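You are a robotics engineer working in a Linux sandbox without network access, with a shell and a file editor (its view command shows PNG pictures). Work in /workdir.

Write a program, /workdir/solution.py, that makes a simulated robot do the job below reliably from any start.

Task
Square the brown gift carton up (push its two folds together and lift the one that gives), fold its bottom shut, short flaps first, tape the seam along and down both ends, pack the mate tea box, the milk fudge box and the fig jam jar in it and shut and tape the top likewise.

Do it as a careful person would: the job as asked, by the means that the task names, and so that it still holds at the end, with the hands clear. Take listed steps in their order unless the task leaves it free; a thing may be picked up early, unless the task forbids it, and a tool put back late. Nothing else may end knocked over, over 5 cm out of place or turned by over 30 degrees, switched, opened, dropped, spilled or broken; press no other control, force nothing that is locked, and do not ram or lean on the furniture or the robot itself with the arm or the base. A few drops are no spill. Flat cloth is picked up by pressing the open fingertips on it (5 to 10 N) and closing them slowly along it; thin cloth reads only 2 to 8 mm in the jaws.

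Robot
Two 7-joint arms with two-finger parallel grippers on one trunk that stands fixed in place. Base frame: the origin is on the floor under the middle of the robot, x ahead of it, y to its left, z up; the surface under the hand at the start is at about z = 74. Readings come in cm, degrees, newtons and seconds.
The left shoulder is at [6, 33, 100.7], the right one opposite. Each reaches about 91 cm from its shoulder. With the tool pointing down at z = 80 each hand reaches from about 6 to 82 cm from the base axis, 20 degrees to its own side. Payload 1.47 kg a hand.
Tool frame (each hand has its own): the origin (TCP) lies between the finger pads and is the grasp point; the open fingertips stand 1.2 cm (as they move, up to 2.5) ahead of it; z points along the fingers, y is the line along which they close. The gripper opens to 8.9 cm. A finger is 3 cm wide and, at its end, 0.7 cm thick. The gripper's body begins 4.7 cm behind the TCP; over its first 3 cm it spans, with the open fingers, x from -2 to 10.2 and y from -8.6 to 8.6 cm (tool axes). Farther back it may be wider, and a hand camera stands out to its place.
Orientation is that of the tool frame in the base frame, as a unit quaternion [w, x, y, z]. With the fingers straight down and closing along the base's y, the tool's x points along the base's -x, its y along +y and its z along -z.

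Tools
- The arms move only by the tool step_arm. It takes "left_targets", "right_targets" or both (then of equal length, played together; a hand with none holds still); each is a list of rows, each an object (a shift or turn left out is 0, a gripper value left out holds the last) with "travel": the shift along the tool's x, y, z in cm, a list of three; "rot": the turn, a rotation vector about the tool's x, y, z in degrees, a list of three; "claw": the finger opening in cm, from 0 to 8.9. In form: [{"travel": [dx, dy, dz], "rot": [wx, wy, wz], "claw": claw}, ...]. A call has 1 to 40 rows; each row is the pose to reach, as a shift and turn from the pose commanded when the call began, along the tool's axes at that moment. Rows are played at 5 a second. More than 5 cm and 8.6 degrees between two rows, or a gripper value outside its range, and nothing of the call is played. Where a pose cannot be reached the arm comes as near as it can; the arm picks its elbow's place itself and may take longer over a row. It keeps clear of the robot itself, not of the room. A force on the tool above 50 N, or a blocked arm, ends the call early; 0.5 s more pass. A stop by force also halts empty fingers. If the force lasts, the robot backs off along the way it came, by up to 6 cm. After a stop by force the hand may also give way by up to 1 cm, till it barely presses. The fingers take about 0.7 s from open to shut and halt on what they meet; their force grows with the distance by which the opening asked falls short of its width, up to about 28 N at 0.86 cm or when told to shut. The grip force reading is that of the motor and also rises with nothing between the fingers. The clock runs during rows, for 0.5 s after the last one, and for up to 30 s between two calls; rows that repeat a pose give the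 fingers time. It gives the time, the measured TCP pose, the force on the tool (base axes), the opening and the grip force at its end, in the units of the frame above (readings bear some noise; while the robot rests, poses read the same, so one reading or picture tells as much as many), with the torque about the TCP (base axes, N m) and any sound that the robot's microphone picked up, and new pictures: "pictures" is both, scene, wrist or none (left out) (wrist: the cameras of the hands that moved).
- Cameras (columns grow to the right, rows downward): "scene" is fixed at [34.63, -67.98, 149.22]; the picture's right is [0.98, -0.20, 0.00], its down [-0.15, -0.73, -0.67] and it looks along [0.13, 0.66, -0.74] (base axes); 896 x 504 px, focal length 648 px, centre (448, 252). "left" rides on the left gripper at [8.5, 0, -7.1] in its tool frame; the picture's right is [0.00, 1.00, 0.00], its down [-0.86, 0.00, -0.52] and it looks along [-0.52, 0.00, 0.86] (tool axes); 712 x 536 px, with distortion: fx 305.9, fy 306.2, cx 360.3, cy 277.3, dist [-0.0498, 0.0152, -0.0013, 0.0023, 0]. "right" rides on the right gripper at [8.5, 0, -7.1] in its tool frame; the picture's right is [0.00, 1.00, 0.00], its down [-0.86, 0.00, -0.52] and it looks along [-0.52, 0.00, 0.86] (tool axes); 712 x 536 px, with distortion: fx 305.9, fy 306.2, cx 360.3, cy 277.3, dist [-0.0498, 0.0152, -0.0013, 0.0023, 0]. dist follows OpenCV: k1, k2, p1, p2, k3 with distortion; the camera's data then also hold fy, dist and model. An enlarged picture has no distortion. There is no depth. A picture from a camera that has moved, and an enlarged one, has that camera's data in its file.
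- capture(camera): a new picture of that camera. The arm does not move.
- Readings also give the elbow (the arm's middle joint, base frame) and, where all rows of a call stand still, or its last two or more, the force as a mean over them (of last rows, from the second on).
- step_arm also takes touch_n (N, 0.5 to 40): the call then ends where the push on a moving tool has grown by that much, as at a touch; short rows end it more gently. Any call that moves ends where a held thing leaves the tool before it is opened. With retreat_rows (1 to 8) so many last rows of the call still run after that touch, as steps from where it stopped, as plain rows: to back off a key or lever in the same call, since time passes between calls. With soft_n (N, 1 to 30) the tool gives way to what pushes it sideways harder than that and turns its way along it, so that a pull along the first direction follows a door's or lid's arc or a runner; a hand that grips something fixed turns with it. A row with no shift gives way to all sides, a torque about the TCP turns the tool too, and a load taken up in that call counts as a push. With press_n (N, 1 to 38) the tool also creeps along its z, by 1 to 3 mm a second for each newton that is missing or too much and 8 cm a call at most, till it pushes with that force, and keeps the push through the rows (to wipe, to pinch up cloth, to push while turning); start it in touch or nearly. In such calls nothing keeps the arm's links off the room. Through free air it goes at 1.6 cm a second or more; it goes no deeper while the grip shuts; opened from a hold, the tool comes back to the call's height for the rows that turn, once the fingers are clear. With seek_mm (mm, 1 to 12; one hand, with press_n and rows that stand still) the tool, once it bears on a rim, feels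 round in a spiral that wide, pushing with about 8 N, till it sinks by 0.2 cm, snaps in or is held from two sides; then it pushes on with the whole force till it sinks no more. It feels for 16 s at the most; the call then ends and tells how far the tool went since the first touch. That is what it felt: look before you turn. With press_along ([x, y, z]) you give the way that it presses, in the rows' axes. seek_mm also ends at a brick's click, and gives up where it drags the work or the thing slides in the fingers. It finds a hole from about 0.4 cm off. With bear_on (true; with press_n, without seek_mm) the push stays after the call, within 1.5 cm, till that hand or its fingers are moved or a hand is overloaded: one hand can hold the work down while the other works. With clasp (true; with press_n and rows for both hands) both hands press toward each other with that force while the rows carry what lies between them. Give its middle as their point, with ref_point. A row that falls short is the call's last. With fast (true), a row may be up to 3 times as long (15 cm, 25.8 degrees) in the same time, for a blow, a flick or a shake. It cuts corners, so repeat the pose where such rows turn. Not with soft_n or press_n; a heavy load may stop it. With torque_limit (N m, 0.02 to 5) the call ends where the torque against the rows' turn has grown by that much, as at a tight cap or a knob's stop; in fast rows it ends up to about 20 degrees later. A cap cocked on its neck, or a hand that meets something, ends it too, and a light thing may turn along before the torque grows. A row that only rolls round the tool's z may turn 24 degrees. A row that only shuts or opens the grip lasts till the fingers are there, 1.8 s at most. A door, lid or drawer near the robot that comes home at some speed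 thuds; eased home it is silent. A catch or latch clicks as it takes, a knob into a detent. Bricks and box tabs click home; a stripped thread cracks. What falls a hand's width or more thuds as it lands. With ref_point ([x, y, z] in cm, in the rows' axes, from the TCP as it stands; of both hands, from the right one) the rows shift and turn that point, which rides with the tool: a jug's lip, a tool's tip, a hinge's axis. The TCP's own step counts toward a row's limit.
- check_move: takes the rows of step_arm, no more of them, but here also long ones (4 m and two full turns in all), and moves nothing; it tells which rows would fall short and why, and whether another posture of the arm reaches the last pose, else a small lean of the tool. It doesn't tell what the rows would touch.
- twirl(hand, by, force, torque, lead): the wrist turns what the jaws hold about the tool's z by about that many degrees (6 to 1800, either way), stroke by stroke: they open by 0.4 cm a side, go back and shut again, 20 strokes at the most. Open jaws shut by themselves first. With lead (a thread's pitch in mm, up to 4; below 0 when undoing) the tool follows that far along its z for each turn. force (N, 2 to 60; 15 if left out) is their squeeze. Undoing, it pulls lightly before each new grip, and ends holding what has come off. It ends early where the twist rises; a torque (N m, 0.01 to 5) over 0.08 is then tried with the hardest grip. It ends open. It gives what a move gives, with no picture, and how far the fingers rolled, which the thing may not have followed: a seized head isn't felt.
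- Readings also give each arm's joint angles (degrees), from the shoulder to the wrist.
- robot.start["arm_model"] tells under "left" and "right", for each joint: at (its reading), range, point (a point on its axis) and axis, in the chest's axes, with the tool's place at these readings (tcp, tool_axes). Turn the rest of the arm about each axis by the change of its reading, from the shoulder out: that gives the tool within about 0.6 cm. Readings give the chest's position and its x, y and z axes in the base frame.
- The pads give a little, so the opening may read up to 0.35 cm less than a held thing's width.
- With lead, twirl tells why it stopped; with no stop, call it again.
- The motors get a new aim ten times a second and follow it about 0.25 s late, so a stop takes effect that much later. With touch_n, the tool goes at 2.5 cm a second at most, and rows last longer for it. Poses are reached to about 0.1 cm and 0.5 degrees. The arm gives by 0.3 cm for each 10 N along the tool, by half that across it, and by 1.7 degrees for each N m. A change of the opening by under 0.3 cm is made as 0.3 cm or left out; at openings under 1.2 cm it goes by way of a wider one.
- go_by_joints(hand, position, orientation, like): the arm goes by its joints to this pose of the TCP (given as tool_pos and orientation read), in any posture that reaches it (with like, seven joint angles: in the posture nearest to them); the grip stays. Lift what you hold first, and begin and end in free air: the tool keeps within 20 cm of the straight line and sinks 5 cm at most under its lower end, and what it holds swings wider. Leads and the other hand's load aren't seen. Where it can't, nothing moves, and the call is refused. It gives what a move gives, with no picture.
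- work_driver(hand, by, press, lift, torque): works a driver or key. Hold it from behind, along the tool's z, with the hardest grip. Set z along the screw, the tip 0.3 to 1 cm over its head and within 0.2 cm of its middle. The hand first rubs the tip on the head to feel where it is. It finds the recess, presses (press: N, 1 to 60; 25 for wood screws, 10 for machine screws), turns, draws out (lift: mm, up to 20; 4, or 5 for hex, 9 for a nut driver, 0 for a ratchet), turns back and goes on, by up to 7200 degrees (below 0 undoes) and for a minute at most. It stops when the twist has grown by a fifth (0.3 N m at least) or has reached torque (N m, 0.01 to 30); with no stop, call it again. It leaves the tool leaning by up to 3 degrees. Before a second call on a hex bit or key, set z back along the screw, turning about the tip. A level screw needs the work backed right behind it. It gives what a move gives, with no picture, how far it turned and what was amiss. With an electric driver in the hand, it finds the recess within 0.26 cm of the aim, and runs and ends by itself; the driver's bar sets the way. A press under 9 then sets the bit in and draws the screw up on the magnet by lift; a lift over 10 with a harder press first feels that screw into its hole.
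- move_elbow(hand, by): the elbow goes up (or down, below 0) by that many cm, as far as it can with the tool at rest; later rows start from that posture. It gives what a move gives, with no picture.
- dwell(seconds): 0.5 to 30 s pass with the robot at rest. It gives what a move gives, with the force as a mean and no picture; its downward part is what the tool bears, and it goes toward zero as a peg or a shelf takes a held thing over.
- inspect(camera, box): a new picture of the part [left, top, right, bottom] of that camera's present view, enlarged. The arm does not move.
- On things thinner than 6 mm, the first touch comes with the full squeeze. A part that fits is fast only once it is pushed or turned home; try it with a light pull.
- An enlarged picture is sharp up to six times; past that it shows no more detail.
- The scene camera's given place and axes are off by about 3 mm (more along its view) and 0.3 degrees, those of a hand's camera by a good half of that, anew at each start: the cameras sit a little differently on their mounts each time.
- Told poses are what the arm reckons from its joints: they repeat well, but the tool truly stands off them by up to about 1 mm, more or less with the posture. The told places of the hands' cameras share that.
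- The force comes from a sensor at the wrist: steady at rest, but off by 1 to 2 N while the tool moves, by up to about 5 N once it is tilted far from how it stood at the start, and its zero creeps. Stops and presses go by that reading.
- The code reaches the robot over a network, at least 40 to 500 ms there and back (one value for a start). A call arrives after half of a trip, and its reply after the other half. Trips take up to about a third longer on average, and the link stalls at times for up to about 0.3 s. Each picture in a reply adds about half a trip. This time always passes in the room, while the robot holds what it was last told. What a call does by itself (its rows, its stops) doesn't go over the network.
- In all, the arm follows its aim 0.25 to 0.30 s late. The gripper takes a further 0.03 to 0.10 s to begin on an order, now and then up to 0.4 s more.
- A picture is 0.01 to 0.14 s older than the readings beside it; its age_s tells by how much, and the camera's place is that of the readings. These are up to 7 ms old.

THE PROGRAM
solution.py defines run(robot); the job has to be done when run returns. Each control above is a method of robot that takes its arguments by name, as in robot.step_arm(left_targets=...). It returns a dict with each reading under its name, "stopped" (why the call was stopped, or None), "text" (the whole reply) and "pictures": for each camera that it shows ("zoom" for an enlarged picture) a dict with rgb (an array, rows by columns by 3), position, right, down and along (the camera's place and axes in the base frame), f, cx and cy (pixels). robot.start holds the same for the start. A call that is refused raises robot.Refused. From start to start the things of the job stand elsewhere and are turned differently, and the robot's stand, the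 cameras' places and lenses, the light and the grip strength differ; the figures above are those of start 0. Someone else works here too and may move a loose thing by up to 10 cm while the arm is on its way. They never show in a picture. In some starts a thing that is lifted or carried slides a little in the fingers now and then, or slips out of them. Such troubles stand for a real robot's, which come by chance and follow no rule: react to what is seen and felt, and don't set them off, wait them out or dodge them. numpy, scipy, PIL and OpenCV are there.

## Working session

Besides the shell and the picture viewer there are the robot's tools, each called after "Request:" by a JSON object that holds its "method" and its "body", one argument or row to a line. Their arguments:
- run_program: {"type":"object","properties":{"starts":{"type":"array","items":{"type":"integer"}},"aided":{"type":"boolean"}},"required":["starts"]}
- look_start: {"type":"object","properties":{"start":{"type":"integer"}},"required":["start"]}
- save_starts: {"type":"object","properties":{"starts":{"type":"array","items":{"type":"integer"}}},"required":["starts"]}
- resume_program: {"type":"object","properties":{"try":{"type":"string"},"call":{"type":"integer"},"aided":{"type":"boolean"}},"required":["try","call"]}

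Start 0 reads:
time: 0.0
left_tool_pos: [38.88, 25.06, 109.1]
left_orientation: [0.0, -0.001, 1.0, 0.0]
left_contact_force: [0.0, 0.0, 0.0]
left_moment: [0.0, 0.0, 0.0]
left_finger_gap: 8.87
left_finger_force: 0.1
left_joint angles: [34.6, -28.2, -15.7, 122.0, -7.4, 85.3, -158.7]
left_elbow: [-0.89, 39.49, 128.91]
right_tool_pos: [36.65, -13.73, 108.67]
right_orientation: [0.0, -0.001, 1.0, 0.0]
right_contact_force: [0.0, 0.0, 0.0]
right_moment: [0.0, 0.0, 0.0]
right_finger_gap: 8.87
right_finger_force: 0.2
right_joint angles: [59.6, -24.6, -21.5, 119.2, -8.8, 83.9, -139.2]
right_elbow: [3.79, -40.61, 129.39]
chest position: [0.01, 0.01, 100.7]
chest axes: [[1.0, 0.0004, 0.0], [-0.0004, 1.0, 0.0], [0.0, 0.0, 1.0]]
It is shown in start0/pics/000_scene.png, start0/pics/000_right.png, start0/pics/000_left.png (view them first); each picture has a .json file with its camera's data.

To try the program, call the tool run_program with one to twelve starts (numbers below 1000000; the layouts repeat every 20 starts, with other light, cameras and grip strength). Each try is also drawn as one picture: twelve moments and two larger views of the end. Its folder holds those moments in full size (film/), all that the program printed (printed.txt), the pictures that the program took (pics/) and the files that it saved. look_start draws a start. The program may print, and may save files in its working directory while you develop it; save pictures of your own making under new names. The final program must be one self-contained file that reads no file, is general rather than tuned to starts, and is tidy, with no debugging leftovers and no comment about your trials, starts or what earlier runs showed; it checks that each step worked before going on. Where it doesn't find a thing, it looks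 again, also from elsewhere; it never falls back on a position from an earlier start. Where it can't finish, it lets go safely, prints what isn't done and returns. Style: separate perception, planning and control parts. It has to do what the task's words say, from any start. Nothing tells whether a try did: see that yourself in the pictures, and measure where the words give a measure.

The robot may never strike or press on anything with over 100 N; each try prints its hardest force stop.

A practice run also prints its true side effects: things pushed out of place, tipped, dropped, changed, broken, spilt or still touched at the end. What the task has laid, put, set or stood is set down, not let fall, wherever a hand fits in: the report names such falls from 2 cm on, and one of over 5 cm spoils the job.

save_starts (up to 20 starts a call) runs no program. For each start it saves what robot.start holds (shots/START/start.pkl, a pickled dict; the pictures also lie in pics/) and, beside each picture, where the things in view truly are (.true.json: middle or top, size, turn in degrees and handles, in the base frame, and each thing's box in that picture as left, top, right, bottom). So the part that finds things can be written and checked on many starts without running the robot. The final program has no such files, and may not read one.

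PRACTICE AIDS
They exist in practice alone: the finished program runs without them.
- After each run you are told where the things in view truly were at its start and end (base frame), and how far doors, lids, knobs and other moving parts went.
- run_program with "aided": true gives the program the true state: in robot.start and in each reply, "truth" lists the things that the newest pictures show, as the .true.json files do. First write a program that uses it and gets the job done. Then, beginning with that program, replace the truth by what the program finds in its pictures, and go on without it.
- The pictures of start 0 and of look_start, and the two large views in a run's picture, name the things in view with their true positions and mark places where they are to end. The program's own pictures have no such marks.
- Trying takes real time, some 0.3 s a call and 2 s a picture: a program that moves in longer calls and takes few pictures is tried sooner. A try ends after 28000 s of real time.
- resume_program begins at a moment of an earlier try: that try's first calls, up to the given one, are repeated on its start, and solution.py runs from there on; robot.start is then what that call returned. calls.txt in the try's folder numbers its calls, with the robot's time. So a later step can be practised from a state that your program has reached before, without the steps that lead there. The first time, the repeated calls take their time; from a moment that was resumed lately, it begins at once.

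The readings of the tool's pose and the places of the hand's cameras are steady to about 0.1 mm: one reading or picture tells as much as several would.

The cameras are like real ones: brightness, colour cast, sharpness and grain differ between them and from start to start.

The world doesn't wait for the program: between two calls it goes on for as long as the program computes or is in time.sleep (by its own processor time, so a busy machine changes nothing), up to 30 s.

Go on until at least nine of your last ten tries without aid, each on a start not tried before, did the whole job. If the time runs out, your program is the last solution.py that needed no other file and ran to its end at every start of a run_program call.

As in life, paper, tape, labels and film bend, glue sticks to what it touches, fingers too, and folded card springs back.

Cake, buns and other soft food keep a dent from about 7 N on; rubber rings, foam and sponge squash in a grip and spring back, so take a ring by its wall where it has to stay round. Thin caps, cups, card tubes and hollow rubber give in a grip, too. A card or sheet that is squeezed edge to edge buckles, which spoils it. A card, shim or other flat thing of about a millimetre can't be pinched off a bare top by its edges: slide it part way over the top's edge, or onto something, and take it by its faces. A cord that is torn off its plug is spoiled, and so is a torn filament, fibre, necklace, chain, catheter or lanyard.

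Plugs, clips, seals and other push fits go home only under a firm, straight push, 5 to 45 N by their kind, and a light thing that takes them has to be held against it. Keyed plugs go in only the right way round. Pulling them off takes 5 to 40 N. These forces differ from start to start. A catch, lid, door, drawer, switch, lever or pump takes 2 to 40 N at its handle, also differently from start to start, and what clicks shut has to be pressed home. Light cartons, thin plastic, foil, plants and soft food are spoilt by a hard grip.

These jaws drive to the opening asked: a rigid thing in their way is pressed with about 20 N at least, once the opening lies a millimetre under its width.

```bash
cd /workdir; ls -laR . | head -50; for f in start0/pics/*.json; do echo $f; cat $f; echo; done; nproc; free -g; python3 -V; pip list 2>/dev/null
```

```text
.:
total 16
drwxr-xr-x  4 agent agent 4096 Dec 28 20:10 .
drwxr-xr-x 22 root  root  4096 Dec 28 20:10 ..
drwxr-xr-x  2 agent agent 4096 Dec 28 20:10 pics
drwxr-xr-x  3 agent agent 4096 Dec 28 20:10 start0

./pics:
total 8
drwxr-xr-x 2 agent agent 4096 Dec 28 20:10 .
drwxr-xr-x 4 agent agent 4096 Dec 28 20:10 ..

./start0:
total 12
drwxr-xr-x 3 agent agent 4096 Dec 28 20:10 .
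drwxr-xr-x 4 agent agent 4096 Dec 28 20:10 ..
drwxr-xr-x 2 agent agent 4096 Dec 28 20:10 pics

./start0/pics:
total 1608
drwxr-xr-x 2 agent agent   4096 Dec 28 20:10 .
drwxr-xr-x 3 agent agent   4096 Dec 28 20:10 ..
-rw-r--r-- 1 agent agent    270 Jan  1  1970 000_left.json
-rw-r--r-- 1 agent agent 467528 Jan  1  1970 000_left.png
-rw-r--r-- 1 agent agent    273 Jan  1  1970 000_right.json
-rw-r--r-- 1 agent agent 503953 Jan  1  1970 000_right.png
-rw-r--r-- 1 agent agent    197 Jan  1  1970 000_scene.json
-rw-r--r-- 1 agent agent 644355 Jan  1  1970 000_scene.png
start0/pics/000_left.json
{"position": [30.34, 25.1, 116.2], "right": [-0.0006, 1.0, 0.0008], "down": [0.8562, 0.0001, 0.5166], "along": [0.5166, 0.0011, -0.8562], "f": 305.9, "cx": 360.3, "cy": 277.3, "fy": 306.2, "dist": [-0.0498, 0.0152, -0.0013, 0.0023, 0], "model": "radial", "age_s": 0.023}
start0/pics/000_right.json
{"position": [28.09, -13.76, 115.74], "right": [-0.0016, 1.0, 0.0011], "down": [0.8557, 0.0008, 0.5174], "along": [0.5174, 0.0019, -0.8557], "f": 305.9, "cx": 360.3, "cy": 277.3, "fy": 306.2, "dist": [-0.0498, 0.0152, -0.0013, 0.0023, 0], "model": "radial", "age_s": 0.049}
start0/pics/000_scene.json
{"position": [34.63, -67.98, 149.22], "right": [0.9805, -0.1965, 0.0], "down": [-0.1458, -0.7276, -0.6703], "along": [0.1317, 0.6572, -0.7421], "f": 647.9, "cx": 448.0, "cy": 252.0, "age_s": 0.118}
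2
               total        used        free      shared  buff/cache   available
Mem:               3           0           3           0           0           3
Swap:              0           0           0
Python 3.13.15
```

View /workdir/start0/pics/000_scene.png

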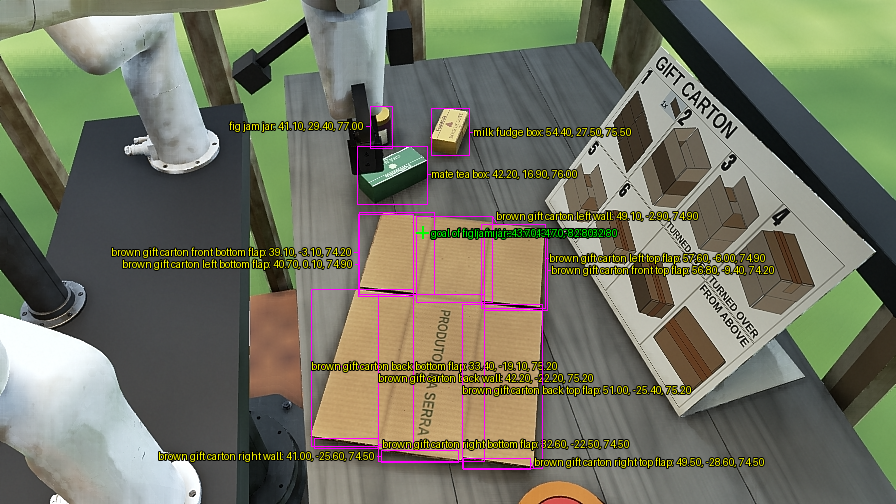

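View /workdir/start0/pics/000_right.png

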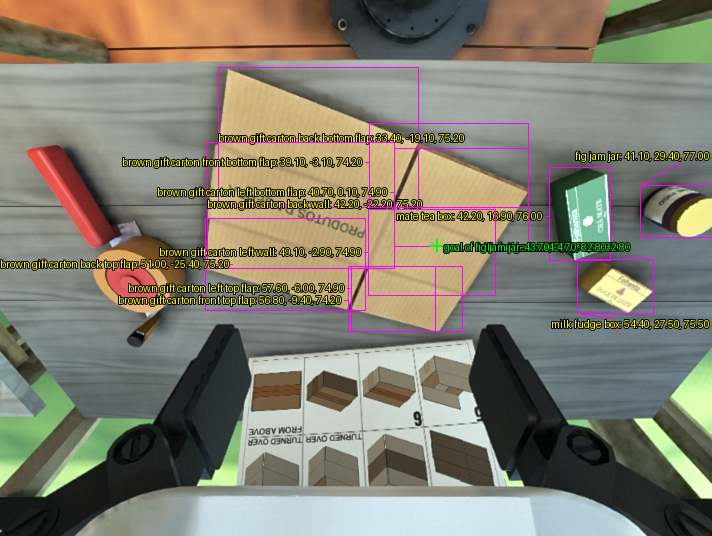

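View /workdir/start0/pics/000_left.png

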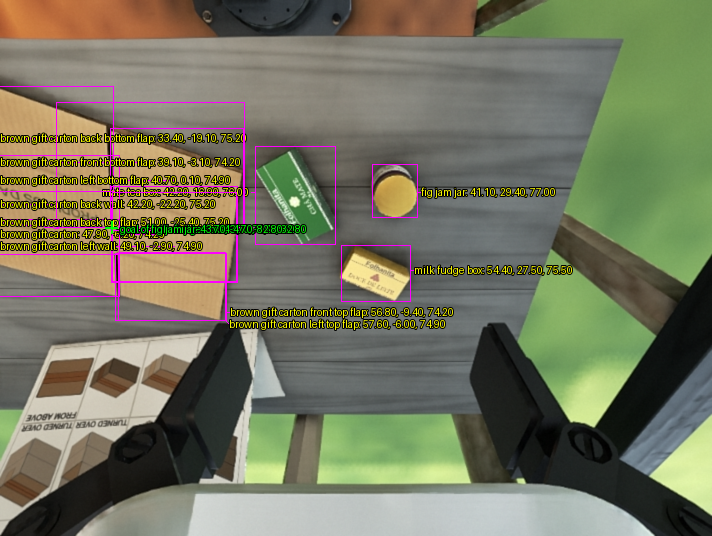

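Request:
{"method": "save_starts", "body": {
  "starts": [0,1,2,3,4,5,6,7,8,9,10,11,12,13,14,15,16,17,18,19]
}}

```text
shots/0: start.pkl, pics/000_scene.true.json, pics/000_right.true.json, pics/000_left.true.json
shots/1: start.pkl, pics/000_scene.true.json, pics/000_right.true.json, pics/000_left.true.json
shots/2: start.pkl, pics/000_scene.true.json, pics/000_right.true.json, pics/000_left.true.json
shots/3: start.pkl, pics/000_scene.true.json, pics/000_right.true.json, pics/000_left.true.json
shots/4: start.pkl, pics/000_scene.true.json, pics/000_right.true.json, pics/000_left.true.json
shots/5: start.pkl, pics/000_scene.true.json, pics/000_right.true.json, pics/000_left.true.json
shots/6: start.pkl, pics/000_scene.true.json, pics/000_right.true.json, pics/000_left.true.json
shots/7: start.pkl, pics/000_scene.true.json, pics/000_right.true.json, pics/000_left.true.json
shots/8: start.pkl, pics/000_scene.true.json, pics/000_right.true.json, pics/000_left.true.json
shots/9: start.pkl, pics/000_scene.true.json, pics/000_right.true.json, pics/000_left.true.json
shots/10: start.pkl, pics/000_scene.true.json, pics/000_right.true.json, pics/000_left.true.json
shots/11: start.pkl, pics/000_scene.true.json, pics/000_right.true.json, pics/000_left.true.json
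shots/12: start.pkl, pics/000_scene.true.json, pics/000_right.true.json, pics/000_left.true.json
shots/13: start.pkl, pics/000_scene.true.json, pics/000_right.true.json, pics/000_left.true.json
shots/14: start.pkl, pics/000_scene.true.json, pics/000_right.true.json, pics/000_left.true.json
shots/15: start.pkl, pics/000_scene.true.json, pics/000_right.true.json, pics/000_left.true.json
shots/16: start.pkl, pics/000_scene.true.json, pics/000_right.true.json, pics/000_left.true.json
shots/17: start.pkl, pics/000_scene.true.json, pics/000_right.true.json, pics/000_left.true.json
shots/18: start.pkl, pics/000_scene.true.json, pics/000_right.true.json, pics/000_left.true.json
shots/19: start.pkl, pics/000_scene.true.json, pics/000_right.true.json, pics/000_left.true.json
```

```bash
cd /workdir; ls shots/0 shots/0/pics; cat shots/0/pics/000_scene.true.json; echo; cat shots/0/pics/000_right.true.json; python3 -c "
import pickle
d=pickle.load(open('shots/0/start.pkl','rb'))
for k,v in d.items():
    if k=='pictures':
        for c,p in v.items(): print(c,{a:(b if a!='rgb' else b.shape) for a,b in p.items()})
    else: print(k,':',v)
"; python3 -c "import numpy,scipy,cv2,PIL;print(numpy.__version__,scipy.__version__,cv2.__version__,PIL.__version__)"; python3 -c "import matplotlib" ; python3 -c "import mujoco"
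```

```text
shots/0:
pics
start.pkl

shots/0/pics:
000_left.json
000_left.png
000_left.true.json
000_right.json
000_right.png
000_right.true.json
000_scene.json
000_scene.png
000_scene.true.json
{"time_s": 0.0, "things": [{"name": "brown gift carton", "centre": [47.9, -6.2, 74.2], "size": [24.0, 10.1, 0.4], "yaw": -110.0, "tilt": 0, "foot_top_z": [74.0, 74.3]}, {"name": "mate tea box", "centre": [42.2, 16.9, 76.0], "size": [11.0, 5.0, 4.0], "yaw": -154.0, "tilt": 0, "foot_top_z": [74.0, 78.0], "box": [357, 146, 427, 204]}, {"name": "brown gift carton inside", "top": [43.7, -4.7, 82.8], "size": [22.8, 15.8], "yaw": -110.0}, {"name": "milk fudge box", "centre": [54.4, 27.5, 75.5], "size": [9.5, 4.8, 3.0], "yaw": 64.0, "tilt": 0, "foot_top_z": [74.0, 77.0], "box": [431, 108, 469, 155]}, {"name": "fig jam jar", "centre": [41.1, 29.4, 77.0], "size": [5.4, 5.4, 6.1], "yaw": -80.0, "tilt": 0, "foot_top_z": [74.0, 80.1], "box": [370, 106, 392, 148]}, {"name": "brown gift carton back bottom flap", "centre": [33.4, -19.1, 75.2], "handles": [[28.8, -21.6, 75.2]], "moves": "turns", "axis": [-0.34, -0.94, 0.0], "pivot": [37.4, -20.5, 75.2], "now": 0.0, "shut_open": [90.0, 0.0], "box": [311, 289, 413, 446]}, {"name": "brown gift carton back wall", "centre": [42.2, -22.2, 75.2], "moves": "turns", "axis": [-0.94, 0.34, 0.0], "pivot": [38.2, -33.5, 75.0], "now": 178.0, "shut_open": [90.0, 0.0], "box": [378, 294, 484, 461]}, {"name": "brown gift carton right bottom flap", "centre": [32.6, -22.5, 74.5], "handles": [[30.2, -18.8, 74.4]], "moves": "turns", "axis": [0.34, 0.94, -0.03], "pivot": [36.6, -24.0, 74.5], "now": -0.0, "shut_open": [90.0, 0.0], "box": [314, 438, 378, 448]}, {"name": "brown gift carton front bottom flap", "centre": [39.1, -3.1, 74.2], "handles": [[37.2, 1.8, 74.2]],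 "moves": "turns", "axis": [0.34, 0.94, 0.0], "pivot": [43.2, -4.5, 74.2], "now": 0.0, "shut_open": [90.0, 0.0], "box": [358, 214, 413, 296]}, {"name": "brown gift carton right wall", "centre": [41.0, -25.6, 74.5], "moves": "turns", "axis": [-0.94, 0.34, 0.0], "pivot": [43.9, -17.5, 74.3], "now": 2.0, "shut_open": [90.0, 0.0], "box": [381, 450, 458, 462]}, {"name": "brown gift carton left bottom flap", "centre": [40.7, 0.1, 74.9], "handles": [[36.5, -1.3, 75.0]], "moves": "turns", "axis": [-0.34, -0.94, 0.03], "pivot": [44.7, -1.4, 74.9], "now": 0.0, "shut_open": [90.0, 0.0], "box": [359, 212, 434, 294]}, {"name": "brown gift carton left wall", "centre": [49.1, -2.9, 74.9], "moves": "turns", "axis": [-0.94, 0.34, 0.0], "pivot": [46.3, -10.9, 75.0], "now": 2.0, "shut_open": [90.0, 0.0], "box": [416, 216, 492, 302]}, {"name": "brown gift carton back top flap", "centre": [51.0, -25.4, 75.2], "handles": [[54.3, -26.6, 75.2]], "moves": "turns", "axis": [0.34, 0.94, 0.0], "pivot": [47.0, -23.9, 75.2], "now": 0.0, "shut_open": [90.0, 0.0], "box": [462, 304, 542, 468]}, {"name": "brown gift carton right top flap", "centre": [49.5, -28.6, 74.5], "handles": [[52.8, -29.8, 74.5]], "moves": "turns", "axis": [-0.34, -0.94, 0.03], "pivot": [45.4, -27.1, 74.5], "now": -0.0, "shut_open": [90.0, 0.0], "box": [463, 458, 530, 469]}, {"name": "brown gift carton front top flap", "centre": [56.8, -9.4, 74.2], "handles": [[60.1, -10.6, 74.2]], "moves": "turns", "axis": [-0.34, -0.94, 0.0], "pivot": [52.7, -8.0, 74.2], "now": 0.0, "shut_open": [90.0, 0.0], "box": [484, 231, 547, 310]}, {"name": "brown gift carton left top flap", "centre": [57.6, -6.0, 74.9], "handles": [[60.9, -7.2, 74.9]], "moves": "turns", "axis": [0.34, 0.94, -0.03], "pivot": [53.5, -4.5, 74.9], "now": 0.0, "shut_open": [90.0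, 0.0], "box": [481, 224, 545, 308]}]}
{"time_s": 0.0, "things": [{"name": "brown gift carton", "centre": [47.9, -6.2, 74.2], "size": [24.0, 10.1, 0.4], "yaw": -110.0, "tilt": 0, "foot_top_z": [74.0, 74.3]}, {"name": "mate tea box", "centre": [42.2, 16.9, 76.0], "size": [11.0, 5.0, 4.0], "yaw": -154.0, "tilt": 0, "foot_top_z": [74.0, 78.0], "box": [549, 167, 610, 260]}, {"name": "brown gift carton inside", "top": [43.7, -4.7, 82.8], "size": [22.8, 15.8], "yaw": -110.0}, {"name": "milk fudge box", "centre": [54.4, 27.5, 75.5], "size": [9.5, 4.8, 3.0], "yaw": 64.0, "tilt": 0, "foot_top_z": [74.0, 77.0], "box": [577, 259, 653, 313]}, {"name": "fig jam jar", "centre": [41.1, 29.4, 77.0], "size": [5.4, 5.4, 6.1], "yaw": -80.0, "tilt": 0, "foot_top_z": [74.0, 80.1], "box": [640, 185, 722, 237]}, {"name": "brown gift carton back bottom flap", "centre": [33.4, -19.1, 75.2], "handles": [[28.8, -21.6, 75.2]], "moves": "turns", "axis": [-0.34, -0.94, 0.0], "pivot": [37.4, -20.5, 75.2], "now": 0.0, "shut_open": [90.0, 0.0], "box": [218, 67, 418, 207]}, {"name": "brown gift carton back wall", "centre": [42.2, -22.2, 75.2], "moves": "turns", "axis": [-0.94, 0.34, 0.0], "pivot": [38.2, -33.5, 75.0], "now": 178.0, "shut_open": [90.0, 0.0], "box": [207, 142, 394, 268]}, {"name": "brown gift carton right bottom flap", "centre": [32.6, -22.5, 74.5], "handles": [[30.2, -18.8, 74.4]], "moves": "turns", "axis": [0.34, 0.94, -0.03], "pivot": [36.6, -24.0, 74.5], "now": -0.0, "shut_open": [90.0, 0.0]}, {"name": "brown gift carton front bottom flap", "centre": [39.1, -3.1, 74.2], "handles": [[37.2, 1.8, 74.2]], "moves": "turns", "axis": [0.34, 0.94, 0.0], "pivot": [43.2, -4.5, 74.2], "now": 0.0, "shut_open": [90.0, 0.0], "box": [369, 123, 528, 207]}, {"name": "brown gift carton right wall", "centre":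 [41.0, -25.6, 74.5], "moves": "turns", "axis": [-0.94, 0.34, 0.0], "pivot": [43.9, -17.5, 74.3], "now": 2.0, "shut_open": [90.0, 0.0]}, {"name": "brown gift carton left bottom flap", "centre": [40.7, 0.1, 74.9], "handles": [[36.5, -1.3, 75.0]], "moves": "turns", "axis": [-0.34, -0.94, 0.03], "pivot": [44.7, -1.4, 74.9], "now": 0.0, "shut_open": [90.0, 0.0], "box": [394, 148, 528, 246]}, {"name": "brown gift carton left wall", "centre": [49.1, -2.9, 74.9], "moves": "turns", "axis": [-0.94, 0.34, 0.0], "pivot": [46.3, -10.9, 75.0], "now": 2.0, "shut_open": [90.0, 0.0], "box": [368, 209, 495, 295]}, {"name": "brown gift carton back top flap", "centre": [51.0, -25.4, 75.2], "handles": [[54.3, -26.6, 75.2]], "moves": "turns", "axis": [0.34, 0.94, 0.0], "pivot": [47.0, -23.9, 75.2], "now": 0.0, "shut_open": [90.0, 0.0], "box": [205, 218, 365, 310]}, {"name": "brown gift carton right top flap", "centre": [49.5, -28.6, 74.5], "handles": [[52.8, -29.8, 74.5]], "moves": "turns", "axis": [-0.34, -0.94, 0.03], "pivot": [45.4, -27.1, 74.5], "now": -0.0, "shut_open": [90.0, 0.0]}, {"name": "brown gift carton front top flap", "centre": [56.8, -9.4, 74.2], "handles": [[60.1, -10.6, 74.2]], "moves": "turns", "axis": [-0.34, -0.94, 0.0], "pivot": [52.7, -8.0, 74.2], "now": 0.0, "shut_open": [90.0, 0.0], "box": [348, 266, 435, 331]}, {"name": "brown gift carton left top flap", "centre": [57.6, -6.0, 74.9], "handles": [[60.9, -7.2, 74.9]], "moves": "turns", "axis": [0.34, 0.94, -0.03], "pivot": [53.5, -4.5, 74.9], "now": 0.0, "shut_open": [90.0, 0.0], "box": [351, 266, 462, 331]}]}stopped : None
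text : time: 0.0
left_tool_pos: [38.88, 25.06, 109.1]
left_orientation: [0.0, -0.001, 1.0, 0.0]
left_contact_force: [0.0, 0.0, 0.0]
left_moment: [0.0, 0.0, 0.0]
left_finger_gap: 8.87
left_finger_force: 0.1
left_joint angles: [34.6, -28.2, -15.7, 122.0, -7.4, 85.3, -158.7]
left_elbow: [-0.89, 39.49, 128.91]
right_tool_pos: [36.65, -13.73, 108.67]
right_orientation: [0.0, -0.001, 1.0, 0.0]
right_contact_force: [0.0, 0.0, 0.0]
right_moment: [0.0, 0.0, 0.0]
right_finger_gap: 8.87
right_finger_force: 0.2
right_joint angles: [59.6, -24.6, -21.5, 119.2, -8.8, 83.9, -139.2]
right_elbow: [3.79, -40.61, 129.39]
chest position: [0.01, 0.01, 100.7]
chest axes: [[1.0, 0.0004, 0.0], [-0.0004, 1.0, 0.0], [0.0, 0.0, 1.0]]
time : 0.0
left_tool_pos : [38.88, 25.06, 109.1]
left_orientation : [0.0, -0.001, 1.0, 0.0]
left_contact_force : [0.0, 0.0, 0.0]
left_moment : [0.0, 0.0, 0.0]
left_finger_gap : 8.87
left_finger_force : 0.1
left_joint angles : [34.6, -28.2, -15.7, 122.0, -7.4, 85.3, -158.7]
left_elbow : [-0.89, 39.49, 128.91]
right_tool_pos : [36.65, -13.73, 108.67]
right_orientation : [0.0, -0.001, 1.0, 0.0]
right_contact_force : [0.0, 0.0, 0.0]
right_moment : [0.0, 0.0, 0.0]
right_finger_gap : 8.87
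right_finger_force : 0.2
right_joint angles : [59.6, -24.6, -21.5, 119.2, -8.8, 83.9, -139.2]
right_elbow : [3.79, -40.61, 129.39]
chest position : [0.01, 0.01, 100.7]
chest axes : [[1.0, 0.0004, 0.0], [-0.0004, 1.0, 0.0], [0.0, 0.0, 1.0]]
scene {'position': array([ 34.63, -67.98, 149.22]), 'right': array([ 0.9805, -0.1965,  0.    ]), 'down': array([-0.1458, -0.7276, -0.6703]), 'along': array([ 0.1317,  0.6572, -0.7421]), 'f': 647.9, 'cx': 448.0, 'cy': 252.0, 'age_s': 0.118, 'rgb': (504, 896, 3)}
right {'position': array([ 28.09, -13.76, 115.74]), 'right': array([-0.0016,  1.    ,  0.0011]), 'down': array([8.557e-01, 8.000e-04, 5.174e-01]), 'along': array([ 0.5174,  0.0019, -0.8557]), 'f': 305.9, 'cx': 360.3, 'cy': 277.3, 'fy': 306.2, 'dist': array([-0.0498,  0.0152, -0.0013,  0.0023,  0.    ]), 'model': 'radial', 'age_s': 0.049, 'rgb': (536, 712, 3)}
left {'position': array([ 30.34,  25.1 , 116.2 ]), 'right': array([-6.e-04,  1.e+00,  8.e-04]), 'down': array([8.562e-01, 1.000e-04, 5.166e-01]), 'along': array([ 0.5166,  0.0011, -0.8562]), 'f': 305.9, 'cx': 360.3, 'cy': 277.3, 'fy': 306.2, 'dist': array([-0.0498,  0.0152, -0.0013,  0.0023,  0.    ]), 'model': 'radial', 'age_s': 0.023, 'rgb': (536, 712, 3)}
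arm_model : {'left': {'at': [34.63, -28.21, -15.73, 122.04, -7.38, 85.31, -158.67], 'range': [[-175.0, 175.0], [-116.0, 118.0], [-175.0, 175.0], [-3.0, 181.0], [-175.0, 175.0], [-95.0, 178.0], [-175.0, 175.0]], 'point': [[6.0, 33.0, 0.0], [6.0, 33.0, 0.0], [-5.39, 40.87, 25.82], [-0.92, 39.51, 28.21], [31.83, 27.81, 33.07], [31.83, 27.81, 33.07], [38.91, 25.05, 23.37]], 'axis': [[0.0, 0.0, -1.0], [0.5683, 0.8228, 0.0], [0.3889, -0.2686, -0.8812], [0.3504, 0.9278, -0.1282], [-0.9286, 0.362, 0.0818], [0.3632, 0.9317, -0.0002], [0.0001, 0.0001, 1.0]], 'slides': [False, False, False, False, False, False, False], 'tcp': [38.91, 25.05, 8.39], 'tool_axes': [[-1.0, -0.0006, 0.0001], [-0.0006, 1.0, -0.0002], [-0.0001, -0.0001, -1.0]]}, 'right': {'at': [59.58, -24.57, -21.45, 119.23, -8.81, 83.87, -139.25], 'range': [[-175.0, 175.0], [-116.0, 118.0], [-175.0, 175.0], [-3.0, 181.0], [-175.0, 175.0], [-95.0, 178.0], [-175.0, 175.0]], 'point': [[6.0, -33.0, 0.0], [6.0, -33.0, 0.0], [-0.17, -43.51, 26.65], [3.74, -40.65, 28.68], [30.89, -18.73, 32.65], [30.89, -18.73, 32.65], [36.64, -13.76, 22.96]], 'axis': [[0.0, 0.0, 1.0], [-0.8624, 0.5063, 0.0], [-0.2105, -0.3586, 0.9094], [-0.6342, 0.7581, 0.1521], [0.752, 0.6505, -0.1063], [-0.6542, 0.7563, -0.0002], [0.0005, 0.0001, -1.0]], 'slides': [False, False, False, False, False, False, False], 'tcp': [36.65, -13.76, 7.98], 'tool_axes': [[-1.0, -0.0018, -0.0005], [-0.0018, 1.0, 0.0001], [0.0005, 0.0001, -1.0]]}}
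2.3.5 1.16.1 4.12.0 12.3.0Traceback (most recent call last):
  File "<string>", line 1, in <module>
    import matplotlib
ModuleNotFoundError: No module named 'matplotlib'
```

```bash
cd /workdir; python3 -c "import mujoco; print(mujoco.__version__)"; python3 - <<'E'
import json,pickle
for s in range(20):
    T={}
    for c in ['scene','right','left']:
        for t in json.load(open(f'shots/{s}/pics/000_{c}.true.json'))['things']: T[t['name']]=t
    d=pickle.load(open(f'shots/{s}/start.pkl','rb'))
    print('==',s, d['left_tool_pos'], d['right_tool_pos'], d['chest position'], d['pictures']['scene']['position'])
    for n,t in T.items():
        if 'moves' not in t: print('   ',n,t.get('centre',t.get('top')),t.get('size'),t.get('yaw'),t.get('foot_top_z'))
E
```

```text
3.10.0
== 0 [38.88, 25.06, 109.1] [36.65, -13.73, 108.67] [0.01, 0.01, 100.7] [ 34.63 -67.98 149.22]
    brown gift carton [47.9, -6.2, 74.2] [24.0, 10.1, 0.4] -110.0 [74.0, 74.3]
    mate tea box [42.2, 16.9, 76.0] [11.0, 5.0, 4.0] -154.0 [74.0, 78.0]
    brown gift carton inside [43.7, -4.7, 82.8] [22.8, 15.8] -110.0 None
    milk fudge box [54.4, 27.5, 75.5] [9.5, 4.8, 3.0] 64.0 [74.0, 77.0]
    fig jam jar [41.1, 29.4, 77.0] [5.4, 5.4, 6.1] -80.0 [74.0, 80.1]
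== 1 [45.67, 7.45, 100.32] [54.98, -34.89, 101.74] [-0.01, 0.01, 100.71] [ 29.82 -76.72 145.49]
    brown gift carton [54.4, -16.8, 74.2] [24.0, 10.1, 0.4] -72.0 [74.0, 74.3]
    mate tea box [60.3, 11.2, 76.0] [11.0, 5.0, 4.0] 132.0 [74.0, 78.0]
    brown gift carton inside [50.1, -18.2, 82.8] [22.8, 15.8] -72.0 None
    milk fudge box [46.7, 13.6, 75.5] [9.5, 4.8, 3.0] -18.0 [74.0, 77.0]
    fig jam jar [70.1, -3.4, 77.0] [5.4, 5.4, 6.1] -109.0 [74.0, 80.1]
== 2 [42.45, 18.5, 102.28] [39.92, -23.3, 105.73] [0.0, 0.0, 100.71] [  -6.65 -101.77  159.29]
    brown gift carton [38.1, -10.9, 74.2] [24.0, 10.1, 0.4] -78.0 [74.0, 74.3]
    mate tea box [42.3, 16.2, 76.0] [11.0, 5.0, 4.0] -124.0 [74.0, 78.0]
    brown gift carton inside [33.8, -11.8, 82.8] [22.8, 15.8] -78.0 None
    milk fudge box [53.6, 19.9, 75.5] [9.5, 4.8, 3.0] -122.0 [74.0, 77.0]
    fig jam jar [54.3, 3.1, 77.0] [5.4, 5.4, 6.1] -73.0 [74.0, 80.1]
== 3 [45.28, 9.42, 103.98] [41.78, -19.93, 106.43] [-0.01, 0.0, 100.71] [-22.2  -92.41 158.66]
    brown gift carton [41.0, -14.7, 74.2] [24.0, 10.1, 0.4] -81.0 [74.0, 74.3]
    mate tea box [34.6, 9.1, 76.0] [11.0, 5.0, 4.0] 20.0 [74.0, 78.0]
    brown gift carton inside [36.6, -15.4, 82.8] [22.8, 15.8] -81.0 None
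    milk fudge box [56.4, 11.9, 75.5] [9.5, 4.8, 3.0] -72.0 [74.0, 77.0]
    fig jam jar [46.4, 11.6, 77.0] [5.4, 5.4, 6.1] 8.0 [74.0, 80.1]
== 4 [37.53, 11.21, 107.15] [43.88, -30.49, 100.14] [-0.0, 0.02, 100.7] [-18.39  32.72 143.56]
    brown gift carton [39.3, -16.2, 74.2] [24.0, 10.1, 0.4] -60.0 [74.0, 74.3]
    mate tea box [32.4, 7.2, 76.0] [11.0, 5.0, 4.0] 96.0 [74.0, 78.0]
    brown gift carton inside [35.4, -18.4, 82.8] [22.8, 15.8] -60.0 None
    milk fudge box [62.1, 5.2, 75.5] [9.5, 4.8, 3.0] -92.0 [74.0, 77.0]
    fig jam jar [55.0, 21.2, 77.0] [5.4, 5.4, 6.1] -141.0 [74.0, 80.1]
    leaflet [75.9, -24.5, 87.3] [42.0, 19.3, 26.5] -76.0 [74.0, 100.5]
    red tape gun [47.9, -58.6, 76.9] [30.7, 12.5, 5.8] 10.0 [74.0, 79.8]
== 5 [44.72, 11.94, 104.79] [40.96, -21.57, 109.27] [0.0, 0.01, 100.68] [ 13.25 -74.83 139.43]
    brown gift carton [53.6, -15.7, 74.2] [24.0, 10.1, 0.4] -88.0 [74.0, 74.3]
    mate tea box [49.5, 15.6, 76.0] [11.0, 5.0, 4.0] 128.0 [74.0, 78.0]
    brown gift carton inside [49.2, -15.9, 82.8] [22.8, 15.8] -88.0 None
    milk fudge box [63.8, 7.6, 75.5] [9.5, 4.8, 3.0] -148.0 [74.0, 77.0]
    fig jam jar [33.6, 8.4, 77.0] [5.4, 5.4, 6.1] 157.0 [74.0, 80.1]
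== 6 [36.97, 12.77, 109.3] [36.38, -14.5, 109.21] [-0.0, 0.0, 100.71] [ 31.63 -69.62 147.06]
    brown gift carton [57.9, -9.8, 74.2] [24.0, 10.1, 0.4] -97.0 [74.0, 74.3]
    mate tea box [60.3, 10.8, 76.0] [11.0, 5.0, 4.0] -65.0 [74.0, 78.0]
    brown gift carton inside [53.4, -9.3, 82.8] [22.8, 15.8] -97.0 None
    milk fudge box [60.1, 26.9, 75.5] [9.5, 4.8, 3.0] -85.0 [74.0, 77.0]
    fig jam jar [50.9, 21.8, 77.0] [5.4, 5.4, 6.1] -102.0 [74.0, 80.1]
== 7 [43.65, 15.39, 101.13] [35.97, -15.51, 110.05] [0.02, -0.01, 100.72] [ 33.07 -76.91 142.83]
    brown gift carton [57.0, -12.6, 74.2] [24.0, 10.1, 0.4] -86.0 [74.0, 74.3]
    mate tea box [71.8, 16.6, 76.0] [11.0, 5.0, 4.0] -176.0 [74.0, 78.0]
    brown gift carton inside [52.5, -12.8, 82.8] [22.8, 15.8] -86.0 None
    milk fudge box [72.4, 8.0, 75.5] [9.5, 4.8, 3.0] 5.0 [74.0, 77.0]
    fig jam jar [61.0, 7.3, 77.0] [5.4, 5.4, 6.1] -173.0 [74.0, 80.1]
== 8 [44.1, 13.98, 103.72] [38.28, -26.01, 107.47] [0.01, 0.01, 100.69] [  9.26  21.89 159.1 ]
    brown gift carton [49.8, -18.4, 74.2] [24.0, 10.1, 0.4] -98.0 [74.0, 74.3]
    mate tea box [51.0, 11.0, 76.0] [11.0, 5.0, 4.0] 18.0 [74.0, 78.0]
    brown gift carton inside [45.3, -17.7, 82.8] [22.8, 15.8] -98.0 None
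    milk fudge box [65.5, 2.7, 75.5] [9.5, 4.8, 3.0] 150.0 [74.0, 77.0]
    fig jam jar [32.8, 7.4, 77.0] [5.4, 5.4, 6.1] 49.0 [74.0, 80.1]
== 9 [36.23, 14.83, 109.07] [55.04, -31.49, 102.81] [-0.0, -0.01, 100.71] [ 30.61 -76.81 141.89]
    brown gift carton [44.2, -11.7, 74.2] [24.0, 10.1, 0.4] -89.0 [74.0, 74.3]
    mate tea box [45.6, 13.9, 76.0] [11.0, 5.0, 4.0] -87.0 [74.0, 78.0]
    brown gift carton inside [39.7, -11.8, 82.8] [22.8, 15.8] -89.0 None
    milk fudge box [63.5, 12.4, 75.5] [9.5, 4.8, 3.0] 152.0 [74.0, 77.0]
    fig jam jar [25.4, 14.3, 77.0] [5.4, 5.4, 6.1] 69.0 [74.0, 80.1]
    leaflet [70.2, -18.8, 87.3] [42.0, 19.3, 26.5] -82.0 [74.0, 100.5]
    red tape gun [42.9, -53.6, 76.9] [30.7, 12.5, 5.8] 10.0 [74.0, 79.8]
== 10 [37.64, 10.87, 109.98] [42.37, -18.63, 106.08] [-0.01, 0.02, 100.71] [ 19.64 -70.18 149.9 ]
    brown gift carton [33.4, -11.5, 74.2] [24.0, 10.1, 0.4] -92.0 [74.0, 74.3]
    mate tea box [37.0, 13.2, 76.0] [11.0, 5.0, 4.0] 146.0 [74.0, 78.0]
    brown gift carton inside [28.9, -11.4, 82.8] [22.8, 15.8] -92.0 None
    milk fudge box [50.6, 14.7, 75.5] [9.5, 4.8, 3.0] 85.0 [74.0, 77.0]
    fig jam jar [25.1, 9.2, 77.0] [5.4, 5.4, 6.1] -97.0 [74.0, 80.1]
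    leaflet [66.1, -16.9, 87.3] [42.0, 19.3, 26.5] -84.0 [74.0, 100.5]
== 11 [41.81, 20.04, 108.6] [43.29, -16.18, 101.64] [-0.0, 0.01, 100.71] [ -7.99  26.18 153.57]
    brown gift carton [47.7, -5.6, 74.2] [24.0, 10.1, 0.4] -108.0 [74.0, 74.3]
    mate tea box [43.1, 26.8, 76.0] [11.0, 5.0, 4.0] 136.0 [74.0, 78.0]
    brown gift carton inside [43.4, -4.2, 82.8] [22.8, 15.8] -108.0 None
    milk fudge box [52.7, 11.9, 75.5] [9.5, 4.8, 3.0] 7.0 [74.0, 77.0]
    fig jam jar [38.6, 14.4, 77.0] [5.4, 5.4, 6.1] -42.0 [74.0, 80.1]
    leaflet [77.8, -4.7, 87.3] [42.0, 19.3, 26.5] -74.0 [74.0, 100.5]
== 12 [43.96, 14.49, 103.43] [40.42, -22.57, 104.72] [-0.01, 0.01, 100.7] [ 22.63 -77.84 153.1 ]
    brown gift carton [43.0, -13.7, 74.2] [24.0, 10.1, 0.4] -81.0 [74.0, 74.3]
    mate tea box [52.0, 7.8, 76.0] [11.0, 5.0, 4.0] -151.0 [74.0, 78.0]
    brown gift carton inside [38.6, -14.4, 82.8] [22.8, 15.8] -81.0 None
    milk fudge box [67.6, 8.8, 75.5] [9.5, 4.8, 3.0] 106.0 [74.0, 77.0]
    fig jam jar [45.2, 18.7, 77.0] [5.4, 5.4, 6.1] -174.0 [74.0, 80.1]
== 13 [43.69, 15.32, 101.43] [42.58, -18.18, 104.87] [-0.0, -0.01, 100.71] [ 27.26 -63.05 158.38]
    brown gift carton [35.9, -11.4, 74.2] [24.0, 10.1, 0.4] -69.0 [74.0, 74.3]
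    mate tea box [49.7, 14.3, 76.0] [11.0, 5.0, 4.0] -119.0 [74.0, 78.0]
    brown gift carton inside [31.7, -13.0, 82.8] [22.8, 15.8] -69.0 None
    milk fudge box [41.5, 27.9, 75.5] [9.5, 4.8, 3.0] -17.0 [74.0, 77.0]
    fig jam jar [29.4, 9.6, 77.0] [5.4, 5.4, 6.1] 44.0 [74.0, 80.1]
== 14 [42.0, 19.45, 103.35] [44.2, -13.76, 102.44] [-0.02, -0.0, 100.7] [ 21.63 -67.85 138.82]
    brown gift carton [47.8, -5.2, 74.2] [24.0, 10.1, 0.4] -84.0 [74.0, 74.3]
    mate tea box [52.4, 26.3, 76.0] [11.0, 5.0, 4.0] 174.0 [74.0, 78.0]
    brown gift carton inside [43.3, -5.6, 82.8] [22.8, 15.8] -84.0 None
    milk fudge box [72.0, 14.3, 75.5] [9.5, 4.8, 3.0] -52.0 [74.0, 77.0]
    fig jam jar [41.8, 14.2, 77.0] [5.4, 5.4, 6.1] -138.0 [74.0, 80.1]
== 15 [41.07, 21.32, 107.4] [42.49, -18.35, 104.54] [0.0, -0.02, 100.7] [ 32.95 -74.62 142.73]
    brown gift carton [48.5, -8.5, 74.2] [24.0, 10.1, 0.4] -90.0 [74.0, 74.3]
    mate tea box [55.3, 10.8, 76.0] [11.0, 5.0, 4.0] 107.0 [74.0, 78.0]
    brown gift carton inside [44.0, -8.5, 82.8] [22.8, 15.8] -90.0 None
    milk fudge box [67.5, 12.9, 75.5] [9.5, 4.8, 3.0] 9.0 [74.0, 77.0]
    fig jam jar [35.2, 18.6, 77.0] [5.4, 5.4, 6.1] 154.0 [74.0, 80.1]
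== 16 [43.99, 14.51, 102.37] [38.42, -25.83, 109.06] [0.01, -0.01, 100.69] [ 11.3   57.93 187.62]
    brown gift carton [37.8, -17.7, 74.2] [24.0, 10.1, 0.4] -89.0 [74.0, 74.3]
    mate tea box [33.9, 18.9, 76.0] [11.0, 5.0, 4.0] -176.0 [74.0, 78.0]
    brown gift carton inside [33.3, -17.8, 82.8] [22.8, 15.8] -89.0 None
    milk fudge box [49.1, 13.5, 75.5] [9.5, 4.8, 3.0] 172.0 [74.0, 77.0]
    fig jam jar [39.3, 6.2, 77.0] [5.4, 5.4, 6.1] 6.0 [74.0, 80.1]
== 17 [45.41, 9.1, 99.8] [38.14, -26.17, 108.99] [0.02, 0.0, 100.69] [ 18.72 -67.72 152.69]
    brown gift carton [44.8, -14.8, 74.2] [24.0, 10.1, 0.4] -86.0 [74.0, 74.3]
    mate tea box [35.4, 15.7, 76.0] [11.0, 5.0, 4.0] 104.0 [74.0, 78.0]
    brown gift carton inside [40.3, -15.1, 82.8] [22.8, 15.8] -86.0 None
    milk fudge box [61.4, 15.6, 75.5] [9.5, 4.8, 3.0] 8.0 [74.0, 77.0]
    fig jam jar [48.7, 6.6, 77.0] [5.4, 5.4, 6.1] -147.0 [74.0, 80.1]
== 18 [43.7, 15.2, 100.29] [35.93, -15.62, 109.91] [0.01, -0.01, 100.69] [ 17.81 -75.68 142.92]
    brown gift carton [45.2, -11.4, 74.2] [24.0, 10.1, 0.4] -88.0 [74.0, 74.3]
    mate tea box [41.8, 12.4, 76.0] [11.0, 5.0, 4.0] -98.0 [74.0, 78.0]
    brown gift carton inside [40.8, -11.6, 82.8] [22.8, 15.8] -88.0 None
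    milk fudge box [52.7, 16.3, 75.5] [9.5, 4.8, 3.0] 145.0 [74.0, 77.0]
    fig jam jar [28.4, 14.6, 77.0] [5.4, 5.4, 6.1] 78.0 [74.0, 80.1]
== 19 [40.82, 21.74, 105.61] [45.15, -10.03, 104.29] [-0.02, 0.02, 100.7] [ -0.4   32.86 163.99]
    brown gift carton [37.7, -7.0, 74.2] [24.0, 10.1, 0.4] -62.0 [74.0, 74.3]
    mate tea box [32.7, 18.9, 76.0] [11.0, 5.0, 4.0] -116.0 [74.0, 78.0]
    brown gift carton inside [33.7, -9.1, 82.8] [22.8, 15.8] -62.0 None
    milk fudge box [55.8, 27.6, 75.5] [9.5, 4.8, 3.0] 120.0 [74.0, 77.0]
    fig jam jar [35.0, 30.3, 77.0] [5.4, 5.4, 6.1] 148.0 [74.0, 80.1]
    leaflet [73.2, -9.1, 87.3] [42.0, 19.3, 26.5] -88.0 [74.0, 100.5]
```

```bash
cd /workdir; mkdir -p v; python3 - <<'E'
from PIL import Image
for k in range(2):
    W=Image.new('RGB',(1792,1260))
    for i in range(10):
        s=k*10+i
    W=Image.new('RGB',(597*3,336*4))
    for i in range(10):
        s=k*10+i
        im=Image.open(f'shots/{s}/pics/000_scene.png').resize((597,336))
        W.paste(im,((i%3)*597,(i//3)*336))
    W.save(f'v/m{k}.png')
E
```

```text
(no output)
```

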